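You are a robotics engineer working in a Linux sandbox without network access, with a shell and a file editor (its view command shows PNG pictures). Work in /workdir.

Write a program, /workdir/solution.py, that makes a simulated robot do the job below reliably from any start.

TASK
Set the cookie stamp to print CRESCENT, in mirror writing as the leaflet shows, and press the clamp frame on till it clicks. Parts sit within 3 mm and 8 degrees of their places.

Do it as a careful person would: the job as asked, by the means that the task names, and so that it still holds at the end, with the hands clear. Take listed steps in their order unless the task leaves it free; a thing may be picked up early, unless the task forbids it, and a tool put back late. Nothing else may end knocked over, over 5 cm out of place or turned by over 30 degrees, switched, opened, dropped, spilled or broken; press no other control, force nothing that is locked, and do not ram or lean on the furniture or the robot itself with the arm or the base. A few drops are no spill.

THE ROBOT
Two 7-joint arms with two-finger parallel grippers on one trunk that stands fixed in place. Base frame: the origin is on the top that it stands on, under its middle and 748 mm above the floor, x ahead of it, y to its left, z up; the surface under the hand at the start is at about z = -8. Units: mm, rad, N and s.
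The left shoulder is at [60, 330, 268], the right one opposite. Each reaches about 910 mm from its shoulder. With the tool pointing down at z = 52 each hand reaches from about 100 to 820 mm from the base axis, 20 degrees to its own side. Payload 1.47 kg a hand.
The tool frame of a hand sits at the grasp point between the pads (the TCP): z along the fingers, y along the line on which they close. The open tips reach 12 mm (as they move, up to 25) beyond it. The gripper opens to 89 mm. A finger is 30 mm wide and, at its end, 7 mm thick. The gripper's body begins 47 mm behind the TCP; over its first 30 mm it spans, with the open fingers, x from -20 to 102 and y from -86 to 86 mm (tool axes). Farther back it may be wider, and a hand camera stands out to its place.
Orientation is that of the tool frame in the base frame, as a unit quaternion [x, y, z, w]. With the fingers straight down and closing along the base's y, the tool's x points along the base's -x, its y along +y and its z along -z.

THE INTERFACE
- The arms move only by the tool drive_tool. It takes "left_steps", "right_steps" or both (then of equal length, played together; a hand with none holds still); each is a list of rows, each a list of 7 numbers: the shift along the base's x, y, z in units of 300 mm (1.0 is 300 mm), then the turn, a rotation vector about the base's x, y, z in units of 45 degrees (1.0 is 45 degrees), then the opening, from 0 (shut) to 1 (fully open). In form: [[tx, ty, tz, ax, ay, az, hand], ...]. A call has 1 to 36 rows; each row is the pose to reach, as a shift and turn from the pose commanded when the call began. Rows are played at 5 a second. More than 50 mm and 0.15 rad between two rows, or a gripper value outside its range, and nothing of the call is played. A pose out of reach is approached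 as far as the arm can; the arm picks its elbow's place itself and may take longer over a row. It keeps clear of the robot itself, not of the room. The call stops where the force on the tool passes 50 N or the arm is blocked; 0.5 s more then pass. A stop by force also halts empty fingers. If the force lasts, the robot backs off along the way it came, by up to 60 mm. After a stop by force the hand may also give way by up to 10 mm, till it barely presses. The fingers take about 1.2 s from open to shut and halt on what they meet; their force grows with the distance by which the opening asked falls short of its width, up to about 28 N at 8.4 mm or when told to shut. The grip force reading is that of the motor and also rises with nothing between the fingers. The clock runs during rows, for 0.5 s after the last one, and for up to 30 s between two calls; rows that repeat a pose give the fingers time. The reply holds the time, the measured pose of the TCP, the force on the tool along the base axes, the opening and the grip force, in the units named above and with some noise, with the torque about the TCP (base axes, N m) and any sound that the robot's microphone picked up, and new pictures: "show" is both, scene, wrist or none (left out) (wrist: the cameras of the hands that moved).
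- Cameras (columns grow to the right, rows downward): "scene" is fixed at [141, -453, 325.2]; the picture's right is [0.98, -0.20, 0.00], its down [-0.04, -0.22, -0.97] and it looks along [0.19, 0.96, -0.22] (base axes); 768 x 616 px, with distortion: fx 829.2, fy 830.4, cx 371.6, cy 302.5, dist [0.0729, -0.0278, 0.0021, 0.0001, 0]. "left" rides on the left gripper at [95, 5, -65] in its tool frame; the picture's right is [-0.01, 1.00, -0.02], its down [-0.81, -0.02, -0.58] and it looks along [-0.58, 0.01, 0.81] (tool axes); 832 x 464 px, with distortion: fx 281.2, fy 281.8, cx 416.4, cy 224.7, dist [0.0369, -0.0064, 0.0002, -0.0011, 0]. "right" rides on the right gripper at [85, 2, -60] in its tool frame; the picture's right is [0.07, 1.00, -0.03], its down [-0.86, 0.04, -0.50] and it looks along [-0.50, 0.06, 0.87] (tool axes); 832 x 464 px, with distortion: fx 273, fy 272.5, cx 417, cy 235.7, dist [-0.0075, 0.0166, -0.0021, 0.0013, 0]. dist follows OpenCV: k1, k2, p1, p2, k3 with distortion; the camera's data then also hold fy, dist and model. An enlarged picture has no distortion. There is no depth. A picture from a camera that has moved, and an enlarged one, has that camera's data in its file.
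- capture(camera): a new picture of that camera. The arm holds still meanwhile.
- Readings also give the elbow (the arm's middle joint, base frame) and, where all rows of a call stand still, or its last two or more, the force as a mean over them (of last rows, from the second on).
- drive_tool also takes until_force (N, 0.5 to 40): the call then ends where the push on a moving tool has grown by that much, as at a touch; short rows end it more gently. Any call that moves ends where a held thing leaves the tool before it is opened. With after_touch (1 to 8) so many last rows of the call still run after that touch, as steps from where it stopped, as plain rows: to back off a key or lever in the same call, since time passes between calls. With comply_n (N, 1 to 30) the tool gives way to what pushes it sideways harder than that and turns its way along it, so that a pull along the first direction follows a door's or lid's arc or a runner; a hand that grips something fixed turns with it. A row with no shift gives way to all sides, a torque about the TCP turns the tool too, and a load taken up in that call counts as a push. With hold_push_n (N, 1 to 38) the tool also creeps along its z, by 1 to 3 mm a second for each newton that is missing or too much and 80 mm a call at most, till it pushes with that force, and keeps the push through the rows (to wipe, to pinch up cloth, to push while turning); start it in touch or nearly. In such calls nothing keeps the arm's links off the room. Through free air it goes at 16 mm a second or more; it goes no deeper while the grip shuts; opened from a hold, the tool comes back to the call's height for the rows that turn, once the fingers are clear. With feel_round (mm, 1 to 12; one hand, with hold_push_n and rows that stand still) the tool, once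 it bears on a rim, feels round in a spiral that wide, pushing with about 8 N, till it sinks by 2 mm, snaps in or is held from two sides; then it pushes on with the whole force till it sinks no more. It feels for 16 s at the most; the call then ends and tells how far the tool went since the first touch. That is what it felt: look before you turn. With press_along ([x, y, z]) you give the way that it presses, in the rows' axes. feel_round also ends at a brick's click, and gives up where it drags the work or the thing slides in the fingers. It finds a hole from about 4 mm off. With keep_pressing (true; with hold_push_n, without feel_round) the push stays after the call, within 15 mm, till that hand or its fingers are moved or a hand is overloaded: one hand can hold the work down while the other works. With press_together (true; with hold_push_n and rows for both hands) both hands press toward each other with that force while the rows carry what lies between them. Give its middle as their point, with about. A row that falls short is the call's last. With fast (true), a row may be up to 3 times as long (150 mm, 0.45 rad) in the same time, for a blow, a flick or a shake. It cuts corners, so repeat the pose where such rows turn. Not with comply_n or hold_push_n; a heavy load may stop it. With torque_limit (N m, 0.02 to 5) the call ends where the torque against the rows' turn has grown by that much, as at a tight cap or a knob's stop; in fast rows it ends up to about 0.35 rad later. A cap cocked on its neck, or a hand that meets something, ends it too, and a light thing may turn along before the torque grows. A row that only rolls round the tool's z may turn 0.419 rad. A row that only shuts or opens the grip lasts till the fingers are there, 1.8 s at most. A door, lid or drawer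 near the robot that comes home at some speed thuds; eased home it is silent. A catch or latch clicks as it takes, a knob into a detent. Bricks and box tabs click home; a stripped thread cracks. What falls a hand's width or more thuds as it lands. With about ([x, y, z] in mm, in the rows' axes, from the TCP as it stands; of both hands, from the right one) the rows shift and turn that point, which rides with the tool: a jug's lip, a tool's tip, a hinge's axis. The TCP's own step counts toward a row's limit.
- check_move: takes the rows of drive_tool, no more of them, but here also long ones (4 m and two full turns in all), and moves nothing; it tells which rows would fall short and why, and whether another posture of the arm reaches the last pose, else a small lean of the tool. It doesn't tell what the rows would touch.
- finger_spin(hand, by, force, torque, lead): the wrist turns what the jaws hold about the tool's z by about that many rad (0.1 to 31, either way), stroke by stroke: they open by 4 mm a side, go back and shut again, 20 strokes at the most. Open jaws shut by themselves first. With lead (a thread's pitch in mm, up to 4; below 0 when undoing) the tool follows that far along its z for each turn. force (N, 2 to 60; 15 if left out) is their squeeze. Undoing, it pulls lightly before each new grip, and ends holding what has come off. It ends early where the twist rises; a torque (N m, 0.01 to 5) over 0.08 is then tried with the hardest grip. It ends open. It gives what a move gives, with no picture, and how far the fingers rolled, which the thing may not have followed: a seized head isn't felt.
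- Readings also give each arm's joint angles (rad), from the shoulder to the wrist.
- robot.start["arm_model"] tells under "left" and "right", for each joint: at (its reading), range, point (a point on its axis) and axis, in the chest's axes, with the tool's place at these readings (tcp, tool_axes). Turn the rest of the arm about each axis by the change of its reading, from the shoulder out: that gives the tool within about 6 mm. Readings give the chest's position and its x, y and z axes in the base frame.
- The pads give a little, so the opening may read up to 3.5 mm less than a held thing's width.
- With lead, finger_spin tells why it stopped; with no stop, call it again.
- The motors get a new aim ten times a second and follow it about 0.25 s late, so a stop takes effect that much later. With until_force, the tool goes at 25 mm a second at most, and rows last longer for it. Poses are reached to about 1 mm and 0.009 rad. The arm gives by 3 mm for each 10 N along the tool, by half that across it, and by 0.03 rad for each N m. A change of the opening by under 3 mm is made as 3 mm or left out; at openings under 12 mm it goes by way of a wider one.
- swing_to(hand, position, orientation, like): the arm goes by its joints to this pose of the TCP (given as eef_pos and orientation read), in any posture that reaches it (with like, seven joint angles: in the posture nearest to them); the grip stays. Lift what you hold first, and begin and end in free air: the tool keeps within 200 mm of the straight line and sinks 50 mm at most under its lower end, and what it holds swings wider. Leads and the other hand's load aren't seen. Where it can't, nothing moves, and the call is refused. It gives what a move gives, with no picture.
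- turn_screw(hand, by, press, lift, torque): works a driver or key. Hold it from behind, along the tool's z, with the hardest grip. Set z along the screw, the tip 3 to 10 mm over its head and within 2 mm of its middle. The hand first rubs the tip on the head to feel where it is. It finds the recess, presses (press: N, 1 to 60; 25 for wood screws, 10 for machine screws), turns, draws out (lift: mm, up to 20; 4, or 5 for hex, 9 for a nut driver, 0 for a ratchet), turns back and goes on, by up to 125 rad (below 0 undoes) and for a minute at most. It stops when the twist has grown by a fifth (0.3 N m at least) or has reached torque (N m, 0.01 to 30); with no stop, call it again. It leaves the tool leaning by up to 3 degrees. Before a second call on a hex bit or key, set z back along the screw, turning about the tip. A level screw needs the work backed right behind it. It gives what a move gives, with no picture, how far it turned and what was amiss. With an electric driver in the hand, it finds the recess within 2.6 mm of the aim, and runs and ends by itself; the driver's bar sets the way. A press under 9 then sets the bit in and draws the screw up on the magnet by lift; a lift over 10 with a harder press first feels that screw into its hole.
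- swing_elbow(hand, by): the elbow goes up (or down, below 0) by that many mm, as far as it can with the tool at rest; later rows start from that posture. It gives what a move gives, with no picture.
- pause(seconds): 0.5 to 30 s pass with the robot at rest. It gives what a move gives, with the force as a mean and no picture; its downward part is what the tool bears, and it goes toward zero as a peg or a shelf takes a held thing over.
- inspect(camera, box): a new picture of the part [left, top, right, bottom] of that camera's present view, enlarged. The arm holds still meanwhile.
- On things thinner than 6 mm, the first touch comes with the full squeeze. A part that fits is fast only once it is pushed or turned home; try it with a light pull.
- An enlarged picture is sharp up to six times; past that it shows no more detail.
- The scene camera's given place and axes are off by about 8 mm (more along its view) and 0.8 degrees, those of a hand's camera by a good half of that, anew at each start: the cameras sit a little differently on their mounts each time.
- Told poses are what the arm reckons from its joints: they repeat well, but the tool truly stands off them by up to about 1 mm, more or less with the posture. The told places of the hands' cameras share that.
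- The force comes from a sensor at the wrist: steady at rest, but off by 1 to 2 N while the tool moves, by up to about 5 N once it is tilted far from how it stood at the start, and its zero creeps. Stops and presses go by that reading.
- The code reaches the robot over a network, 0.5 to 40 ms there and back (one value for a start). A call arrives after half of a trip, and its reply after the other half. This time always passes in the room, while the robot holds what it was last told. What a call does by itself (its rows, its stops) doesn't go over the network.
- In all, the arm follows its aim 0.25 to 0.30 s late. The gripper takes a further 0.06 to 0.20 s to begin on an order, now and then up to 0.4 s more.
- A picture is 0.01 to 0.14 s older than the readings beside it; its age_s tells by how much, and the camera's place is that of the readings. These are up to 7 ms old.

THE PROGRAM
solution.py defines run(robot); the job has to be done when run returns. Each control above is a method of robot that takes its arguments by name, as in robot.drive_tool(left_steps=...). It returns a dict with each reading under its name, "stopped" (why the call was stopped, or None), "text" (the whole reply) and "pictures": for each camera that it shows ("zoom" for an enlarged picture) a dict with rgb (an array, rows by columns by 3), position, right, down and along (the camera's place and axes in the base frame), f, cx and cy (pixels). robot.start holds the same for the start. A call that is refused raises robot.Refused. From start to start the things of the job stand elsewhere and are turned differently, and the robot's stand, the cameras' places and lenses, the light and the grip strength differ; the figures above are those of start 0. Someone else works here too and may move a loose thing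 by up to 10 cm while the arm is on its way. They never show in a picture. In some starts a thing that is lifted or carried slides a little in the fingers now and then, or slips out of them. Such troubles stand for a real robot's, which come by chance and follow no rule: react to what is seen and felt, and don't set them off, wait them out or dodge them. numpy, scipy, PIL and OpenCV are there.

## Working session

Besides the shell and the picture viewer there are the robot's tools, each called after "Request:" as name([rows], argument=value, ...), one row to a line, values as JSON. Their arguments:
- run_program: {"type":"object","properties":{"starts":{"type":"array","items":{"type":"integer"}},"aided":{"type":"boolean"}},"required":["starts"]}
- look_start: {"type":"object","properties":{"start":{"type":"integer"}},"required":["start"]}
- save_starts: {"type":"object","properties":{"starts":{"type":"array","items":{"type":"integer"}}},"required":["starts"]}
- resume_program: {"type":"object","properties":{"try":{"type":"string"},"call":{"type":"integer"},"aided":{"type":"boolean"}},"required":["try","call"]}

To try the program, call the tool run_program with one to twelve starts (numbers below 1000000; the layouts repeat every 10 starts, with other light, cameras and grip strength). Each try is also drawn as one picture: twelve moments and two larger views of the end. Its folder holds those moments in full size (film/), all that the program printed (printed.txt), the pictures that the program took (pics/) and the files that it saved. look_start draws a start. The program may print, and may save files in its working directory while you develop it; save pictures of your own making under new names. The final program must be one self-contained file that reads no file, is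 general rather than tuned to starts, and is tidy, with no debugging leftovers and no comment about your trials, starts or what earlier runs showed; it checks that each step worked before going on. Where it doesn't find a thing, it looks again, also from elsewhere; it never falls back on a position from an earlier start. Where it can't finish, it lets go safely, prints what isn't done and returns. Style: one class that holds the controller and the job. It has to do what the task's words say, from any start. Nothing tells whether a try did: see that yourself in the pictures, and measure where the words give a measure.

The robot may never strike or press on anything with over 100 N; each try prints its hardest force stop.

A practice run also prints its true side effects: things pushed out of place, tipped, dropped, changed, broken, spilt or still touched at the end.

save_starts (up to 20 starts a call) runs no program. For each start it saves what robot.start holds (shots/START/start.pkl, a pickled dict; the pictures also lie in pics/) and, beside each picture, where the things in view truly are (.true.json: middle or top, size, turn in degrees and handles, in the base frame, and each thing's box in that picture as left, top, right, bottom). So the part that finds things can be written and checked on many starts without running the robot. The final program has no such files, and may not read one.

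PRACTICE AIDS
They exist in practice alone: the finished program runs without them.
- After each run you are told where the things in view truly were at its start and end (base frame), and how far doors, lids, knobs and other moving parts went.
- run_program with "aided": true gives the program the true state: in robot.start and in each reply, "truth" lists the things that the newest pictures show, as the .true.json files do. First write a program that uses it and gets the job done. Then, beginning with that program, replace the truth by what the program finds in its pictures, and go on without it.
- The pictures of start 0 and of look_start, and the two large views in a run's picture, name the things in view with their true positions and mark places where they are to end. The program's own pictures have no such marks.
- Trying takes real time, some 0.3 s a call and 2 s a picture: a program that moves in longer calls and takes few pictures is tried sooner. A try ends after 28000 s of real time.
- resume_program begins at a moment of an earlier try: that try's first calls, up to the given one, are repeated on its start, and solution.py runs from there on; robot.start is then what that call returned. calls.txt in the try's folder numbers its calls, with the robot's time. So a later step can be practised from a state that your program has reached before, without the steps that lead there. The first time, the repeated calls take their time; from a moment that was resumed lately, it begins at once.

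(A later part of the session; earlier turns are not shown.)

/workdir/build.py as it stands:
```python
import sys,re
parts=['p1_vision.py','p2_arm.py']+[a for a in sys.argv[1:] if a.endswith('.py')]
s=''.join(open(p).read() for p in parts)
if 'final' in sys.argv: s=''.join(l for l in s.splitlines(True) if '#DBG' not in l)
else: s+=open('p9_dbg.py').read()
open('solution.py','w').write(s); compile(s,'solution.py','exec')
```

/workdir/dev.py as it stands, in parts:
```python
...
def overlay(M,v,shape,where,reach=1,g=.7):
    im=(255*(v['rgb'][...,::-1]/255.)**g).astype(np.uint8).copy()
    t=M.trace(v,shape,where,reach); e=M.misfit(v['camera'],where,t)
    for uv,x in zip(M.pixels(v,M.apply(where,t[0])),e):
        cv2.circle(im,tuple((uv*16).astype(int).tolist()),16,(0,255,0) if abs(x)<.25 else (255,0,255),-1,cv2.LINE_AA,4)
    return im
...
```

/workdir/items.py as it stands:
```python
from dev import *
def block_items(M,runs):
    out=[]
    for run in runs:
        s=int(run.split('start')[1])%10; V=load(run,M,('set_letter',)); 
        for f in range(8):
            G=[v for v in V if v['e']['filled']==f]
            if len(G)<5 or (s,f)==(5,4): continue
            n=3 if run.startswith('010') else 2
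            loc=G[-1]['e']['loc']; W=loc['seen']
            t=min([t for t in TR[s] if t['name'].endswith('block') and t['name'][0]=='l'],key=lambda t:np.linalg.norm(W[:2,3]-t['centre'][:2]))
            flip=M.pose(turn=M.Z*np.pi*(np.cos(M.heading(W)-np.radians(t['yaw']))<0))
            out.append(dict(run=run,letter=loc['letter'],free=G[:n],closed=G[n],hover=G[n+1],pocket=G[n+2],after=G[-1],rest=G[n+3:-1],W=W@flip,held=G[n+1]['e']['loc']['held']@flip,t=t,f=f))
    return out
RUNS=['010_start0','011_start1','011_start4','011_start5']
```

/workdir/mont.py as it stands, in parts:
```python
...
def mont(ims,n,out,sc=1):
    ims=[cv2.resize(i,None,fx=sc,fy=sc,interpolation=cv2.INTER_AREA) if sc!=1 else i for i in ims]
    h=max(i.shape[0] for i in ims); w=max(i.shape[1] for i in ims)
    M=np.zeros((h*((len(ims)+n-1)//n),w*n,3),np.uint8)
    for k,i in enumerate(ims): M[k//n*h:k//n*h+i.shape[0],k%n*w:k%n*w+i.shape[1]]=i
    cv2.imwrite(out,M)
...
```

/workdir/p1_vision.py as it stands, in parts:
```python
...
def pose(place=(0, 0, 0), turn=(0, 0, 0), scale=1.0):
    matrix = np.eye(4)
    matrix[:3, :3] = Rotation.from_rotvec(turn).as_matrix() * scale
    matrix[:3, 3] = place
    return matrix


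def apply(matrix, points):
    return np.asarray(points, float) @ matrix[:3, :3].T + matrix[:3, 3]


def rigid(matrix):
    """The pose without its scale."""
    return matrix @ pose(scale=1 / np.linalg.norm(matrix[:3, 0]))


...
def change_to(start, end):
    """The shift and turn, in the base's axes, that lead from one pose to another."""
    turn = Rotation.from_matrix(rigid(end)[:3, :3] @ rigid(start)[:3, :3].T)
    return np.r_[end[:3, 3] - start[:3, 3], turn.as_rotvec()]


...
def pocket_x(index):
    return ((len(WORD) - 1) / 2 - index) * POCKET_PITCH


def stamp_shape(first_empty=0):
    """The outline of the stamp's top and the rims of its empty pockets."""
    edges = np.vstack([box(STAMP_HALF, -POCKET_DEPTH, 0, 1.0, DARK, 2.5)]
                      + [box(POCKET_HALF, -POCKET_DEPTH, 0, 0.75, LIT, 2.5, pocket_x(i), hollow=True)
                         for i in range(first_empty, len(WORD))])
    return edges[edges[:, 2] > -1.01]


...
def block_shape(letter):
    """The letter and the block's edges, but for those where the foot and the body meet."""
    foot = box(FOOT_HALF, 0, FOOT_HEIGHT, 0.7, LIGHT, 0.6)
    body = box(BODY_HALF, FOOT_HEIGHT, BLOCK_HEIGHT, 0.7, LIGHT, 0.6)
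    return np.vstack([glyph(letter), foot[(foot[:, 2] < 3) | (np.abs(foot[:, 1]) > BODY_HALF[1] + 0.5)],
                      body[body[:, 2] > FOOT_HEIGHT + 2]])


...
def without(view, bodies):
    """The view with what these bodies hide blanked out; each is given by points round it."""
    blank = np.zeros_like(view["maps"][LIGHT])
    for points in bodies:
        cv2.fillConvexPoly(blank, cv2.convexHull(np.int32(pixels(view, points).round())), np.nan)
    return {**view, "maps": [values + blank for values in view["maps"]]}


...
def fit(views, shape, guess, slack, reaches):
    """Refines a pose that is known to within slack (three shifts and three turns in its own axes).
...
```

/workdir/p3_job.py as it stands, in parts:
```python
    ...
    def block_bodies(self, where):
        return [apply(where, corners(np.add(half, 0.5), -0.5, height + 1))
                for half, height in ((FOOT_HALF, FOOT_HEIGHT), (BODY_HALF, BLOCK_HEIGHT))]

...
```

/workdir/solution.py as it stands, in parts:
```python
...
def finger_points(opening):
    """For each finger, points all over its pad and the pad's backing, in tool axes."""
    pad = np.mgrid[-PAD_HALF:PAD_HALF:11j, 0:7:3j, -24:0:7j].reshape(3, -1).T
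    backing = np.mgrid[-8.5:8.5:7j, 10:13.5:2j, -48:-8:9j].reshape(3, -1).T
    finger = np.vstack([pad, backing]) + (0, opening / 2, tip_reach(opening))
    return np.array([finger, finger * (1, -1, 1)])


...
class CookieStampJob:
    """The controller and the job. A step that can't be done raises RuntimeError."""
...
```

View /workdir/v/m.png

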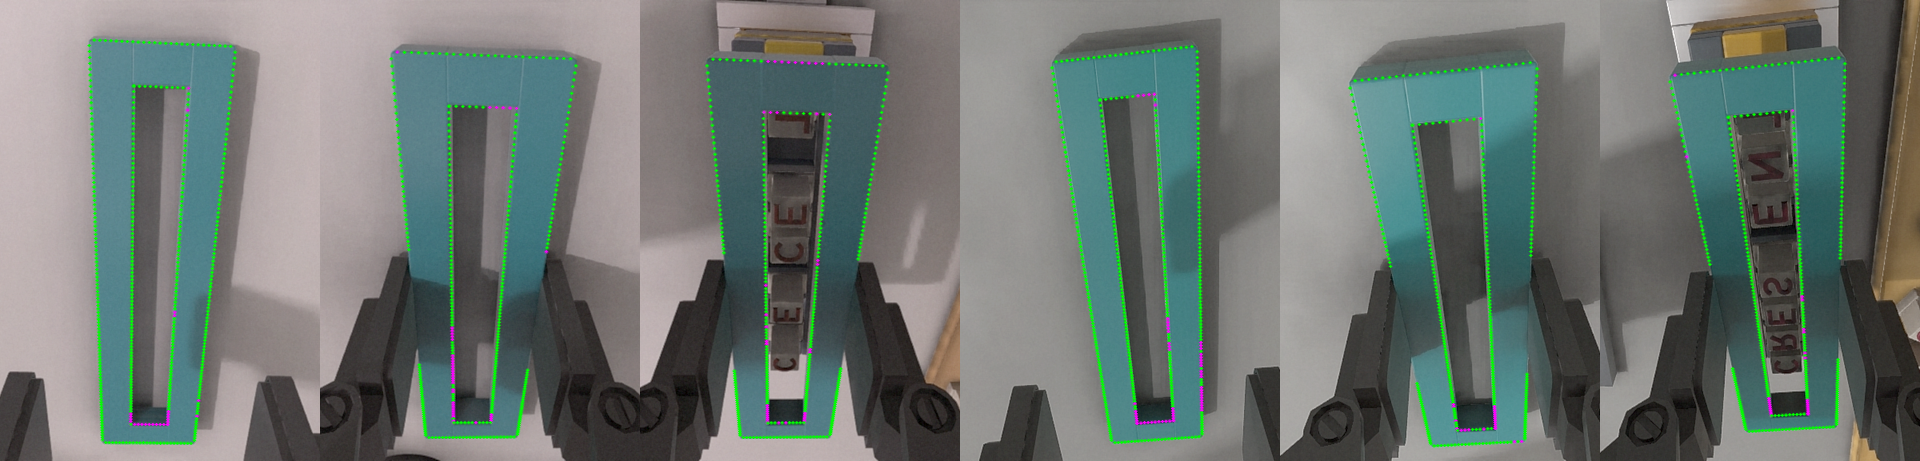

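```bash
cd /workdir && sed -i 's/^WINDOW_HALF = .*/WINDOW_HALF = (68.65, 8.0)/; s/^STAMP_HALF = .*/STAMP_HALF = (80.1, 20.5)/; s/^TRAY_FLOOR = .*/TRAY_FLOOR = 4.1/' p1_vision.py && python3 build.py p3_job.py && cat > t13.py <<'E'
from items import *
import solution as M,re
I=block_items(M,RUNS); inv=np.linalg.inv
def rel(A,B): return M.change_to(np.eye(4),inv(M.rigid(A))@B)*[1,1,1,1e3,1e3,1e3]
for it in I:
    sh=M.block_shape(it['letter']); o=[]; H=it['held']; e=it['closed']['e']; k=e['size']
    for key in ('closed','hover'):
        v=it[key]; T=v['e']['tool']; W,q=M.fit([v],sh,T@H,(3,1,3,.005,.05,.01),(2,1.2,.6,.4)); r=rel(it['held'],inv(T)@W); H=inv(T)@W
        o.append('%5.2f %5.2f %5.2f p%4.0f y%3.0f q%.2f'%(*r[[0,1,2,4,5]],q))
        if key=='closed': o.append('floor %.1f'%((e['stamp'][2,3]-W[2,3])/k))
    P=lambda S,i: S@M.pose((M.pocket_x(i),0,-M.POCKET_DEPTH))
    for v in it['rest']+[it['after']]:
        T=v['e']['tool']; W=T@H if v is not it['after'] else P(e['stamp'],it['f'])
        hid=[*M.apply(T,M.finger_points(v['e']['width']))]+[b for w in [W]+[P(e['stamp'],i) for i in range(it['f'])] for b in M.CookieStampJob.block_bodies(None,w)]
        S,q=M.fit([M.without(v,hid)],M.stamp_shape(it['f']),e['stamp'],(2,2,.02,.0005,.0005,.01),(2,1.2,.7,.5))
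        if v is it['after']: W,_=M.fit([v],sh,P(S,it['f']),(1,1,2,.005,.01,.03),(1.5,1,.6,.4)); o.append('stamp moved %5.2f %5.2f'%tuple(rel(e['stamp'],S)[:2]))
        o.append(('seat' if v is it['after'] else 'stuck')+' %5.2f %5.2f %5.2f'%tuple(rel(P(S,it['f']),W)[:3]))
    print(it['run'][-1],it['letter'],' | '.join(o))
E
python3 t13.py
```

```text
0 C -0.13  0.51  0.19 p  36 y 19 q0.73 | floor 39.4 | -0.18  0.36 -0.02 p  58 y 15 q0.77 | stamp moved -0.80  0.14 | seat  0.87  0.22 -0.96
0 R -0.24  0.29  0.28 p  -2 y -7 q0.85 | floor 39.3 | -0.15  0.32  0.49 p   0 y -5 q0.85 | stuck -0.07  0.22  6.31 | stamp moved  0.54  0.11 | seat  0.40  0.01 -0.58
0 E  0.78  0.25 -0.62 p   9 y -1 q0.87 | floor 40.2 | -0.37  0.24  0.49 p  -3 y -7 q0.83 | stuck -0.13 -0.06  7.03 | stamp moved  0.59  0.85 | seat  0.24 -0.06 -0.21
0 S  0.26 -0.38  0.38 p -11 y  5 q0.83 | floor 39.3 | -0.09 -0.10 -0.16 p -14 y  7 q0.85 | stuck -0.21 -0.43  6.60 | stamp moved  0.00  0.89 | seat  0.71 -0.06 -0.10
0 C  0.54  0.49 -0.15 p  32 y  9 q0.83 | floor 39.7 |  0.58  0.27 -0.09 p  46 y  8 q0.74 | stuck -0.13  0.06  4.51 | stamp moved  0.00  0.43 | seat -0.69 -0.33 -0.19
0 E -0.11  0.27  0.56 p  -0 y  0 q0.82 | floor 39.1 | -0.15  0.13  0.52 p  -4 y -2 q0.81 | stuck -0.49 -0.35  6.94 | stamp moved  0.00 -0.41 | seat  0.58  0.45  0.02
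0 N  0.03 -0.02  0.04 p -12 y -2 q0.82 | floor 39.6 | -0.25 -0.08 -0.19 p -14 y  2 q0.83 | stuck  0.11  0.37  6.40 | stamp moved  0.00  0.83 | seat  1.03  0.35 -0.84
0 T  2.30  0.36 -2.01 p 120 y  4 q0.65 | floor 41.5 |  0.23  0.33 -0.20 p  61 y 14 q0.80 | stuck -0.03 -0.24  4.53 | stamp moved  0.00 -0.30 | seat -1.11  0.02  0.10
1 C -1.14  0.01  1.27 p  -0 y -2 q0.78 | floor 38.2 | -0.64  0.29  0.73 p  13 y -8 q0.69 | stuck -0.64  0.51  4.90 | stamp moved  1.02  0.41 | seat -1.08  0.28  0.64
1 E -4.33 -0.12  3.09 p  81 y 12 q0.66 | floor 36.3 | -0.39 -0.21  0.82 p  22 y 19 q0.68 | stuck -0.57 -0.56  4.74 | stamp moved  0.00  0.52 | seat  0.69  0.28  0.27
1 C -1.91 -0.07  0.20 p  50 y  8 q0.68 | floor 39.4 |  1.01  0.22  1.20 p  -6 y -5 q0.76 | stamp moved  0.58  0.48 | seat  0.75  0.23  0.44
1 E  0.06 -0.16 -0.23 p  48 y 19 q0.65 | floor 39.9 | -0.22  0.08  0.15 p  43 y 32 q0.71 | stuck -0.67  0.38  4.26 | stamp moved  0.00  0.61 | seat  1.09  0.31  0.32
1 T -0.86 -0.73  1.77 p  -1 y  2 q0.70 | floor 37.7 | -1.14 -0.32  1.39 p   5 y  2 q0.64 | stuck -0.53  0.13  5.21 | stamp moved  0.00 -0.49 | seat -0.03 -0.48  0.66
4 C -0.53  0.58  0.65 p   2 y -0 q0.66 | floor 38.9 | -0.19  0.69 -0.72 p  -0 y -1 q0.71 | stuck  0.12 -0.60  4.43 | stamp moved -0.40  0.25 | seat -0.21  0.65  0.28
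4 R -0.44 -0.21  0.67 p  24 y -8 q0.70 | floor 38.9 | -0.46  0.16  0.23 p  25 y-10 q0.67 | stamp moved -0.08  0.32 | seat -0.96 -0.31  0.17
4 E  0.36  0.18 -0.07 p  23 y-12 q0.63 | floor 39.7 |  0.41 -0.01  0.16 p  24 y-19 q0.70 | stuck  0.62  0.78  3.79 | stamp moved  0.78 -0.11 | seat  0.74  0.29 -0.59
4 S -0.30  0.23  0.14 p  35 y-23 q0.68 | floor 39.5 | -0.78  0.17  0.07 p  34 y-30 q0.70 | stuck  0.16  0.20  3.00 | stamp moved  0.83  0.35 | seat  0.57 -0.03 -0.46
4 E -0.48  0.00  0.12 p  19 y -6 q0.66 | floor 39.5 | -0.54  0.19  0.12 p  15 y-12 q0.71 | stamp moved -0.13  0.04 | seat  0.13  0.05 -0.35
4 N -0.07  0.02  0.02 p  21 y -3 q0.66 | floor 39.6 | -2.44  0.44  2.47 p -12 y  1 q0.59 | stamp moved -0.18  0.08 | seat -0.37  0.05 -0.32
4 T  2.92 -0.22 -2.59 p 118 y  4 q0.69 | floor 42.4 | -1.45 -0.04 -0.33 p 185 y-10 q0.56 | stuck -2.39  0.11  4.41 | stamp moved  0.00  0.00 | seat -0.81 -0.17  0.13
5 C -1.16 -0.14 -1.14 p -48 y  4 q0.57 | floor 40.8 | -0.00 -0.21 -0.31 p -69 y 13 q0.45 | stuck -1.28  0.03  4.20 | stamp moved -0.13  0.35 | seat  0.29 -0.25  0.37
5 R  0.59  0.44 -0.79 p  32 y  4 q0.62 | floor 40.4 |  0.53  0.85 -0.34 p  22 y  8 q0.64 | stuck  0.80  0.15  4.17 | stamp moved -0.40  0.42 | seat  1.27  0.04 -1.46
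5 E  0.96  0.44 -1.45 p  49 y -3 q0.78 | floor 41.1 |  0.74  0.67 -1.37 p  48 y -1 q0.77 | stamp moved -0.00 -0.05 | seat  0.08  0.04 -0.04
5 S -0.68 -0.53 -1.66 p -70 y -1 q0.75 | floor 41.3 |  0.14 -0.70 -1.04 p -52 y  2 q0.66 | stamp moved  0.00  0.24 | seat  0.37 -0.11 -0.38
```

```bash
cd /workdir && cat > t14.py <<'E'
from items import *
import solution as M,re
I=block_items(M,RUNS); inv=np.linalg.inv; ims=[]
def rel(A,B): return M.change_to(np.eye(4),inv(M.rigid(A))@B)*[1,1,1,1e3,1e3,1e3]
for n in (4,9,11,16):
    it=I[n]; sh=M.block_shape(it['letter']); H=it['held']
    for v in (it['closed'],it['hover'],it['rest'][0]):
        T=v['e']['tool']; W,q=M.fit([v],sh,T@H,(3,1,3,.005,.05,.01),(2,1.2,.6,.4)); print(n,rel(H,inv(T)@W),q)
        ims.append(overlay(M,v,sh,W,.5)[:,160:670])
mont(ims,3,'v/m.png',.9)
E
python3 t14.py
```

```text
4 [ 0.54  0.49 -0.15  1.69 32.31  8.95] 0.8327645051194539
4 [ 0.82  0.18 -0.41  2.24 54.61  8.64] 0.7440273037542662
4 [ 1.61  0.21 -0.47  3.17 24.55 11.49] 0.7542662116040956
9 [-4.33 -0.12  3.09 -6.45 81.41 11.91] 0.6578073089700996
9 [-0.5  -0.21  1.04 -4.56 11.15  8.21] 0.6478405315614618
9 [  0.36  -0.17   0.85  -5.75 -33.64  12.84] 0.6112956810631229
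11 [ 0.06 -0.16 -0.23 -5.69 48.12 19.31] 0.6511627906976745
11 [-0.21  0.14  0.1  -4.89 46.66 21.53] 0.6445182724252492
11 [-3.44 -0.34  2.32 -6.99 58.03 17.53] 0.6245847176079734
16 [ -0.3    0.23   0.14   7.6   35.35 -22.96] 0.6777408637873754
16 [-0.87  0.18  0.03  3.59 48.55 -8.46] 0.6445182724252492
16 [ 0.29 -0.    0.33  5.15 -4.59 -8.98] 0.5382059800664452
```

View /workdir/v/m.png

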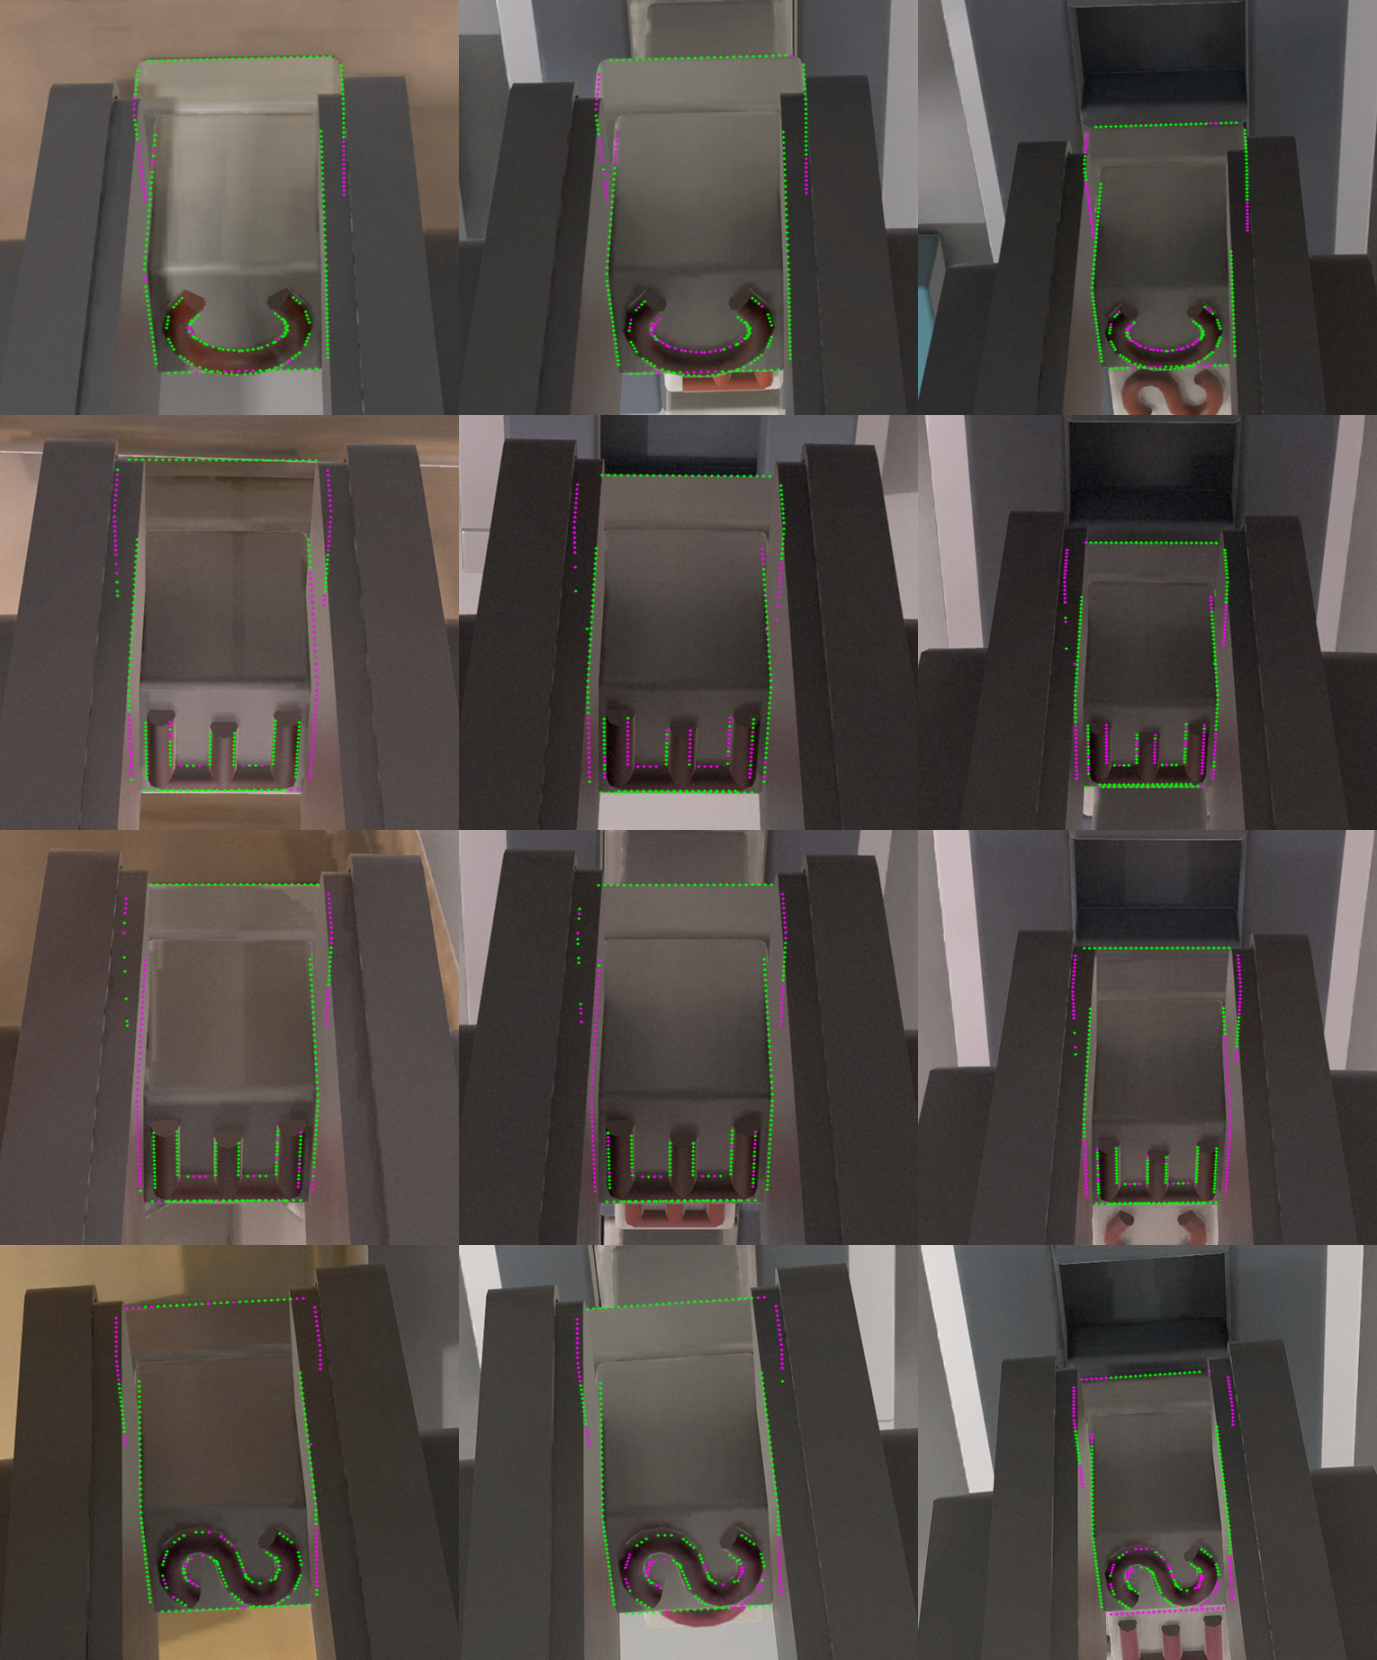

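```bash
cd /workdir && cat > t15.py <<'E'
from items import *
import solution as M,re
I=block_items(M,RUNS); inv=np.linalg.inv; ims=[]
for n in (4,11,19,22):
    it=I[n]; a=it['free'][-1]
    for v in (a,it['closed'],it['hover']):
        s=a['f']/v['f']; A=np.c_[np.eye(2)*s,a['centre']-s*v['centre']]
        im=cv2.warpAffine(v['rgb'][...,::-1],A,(832,461))[:,290:550]; im=(255*(im/255.)**.55).astype(np.uint8)
        im[::20,::4]=(0,255,255); ims.append(im)
mont(ims,6,'v/m.png',1)
E
python3 t15.py
```

```text
(no output)
```

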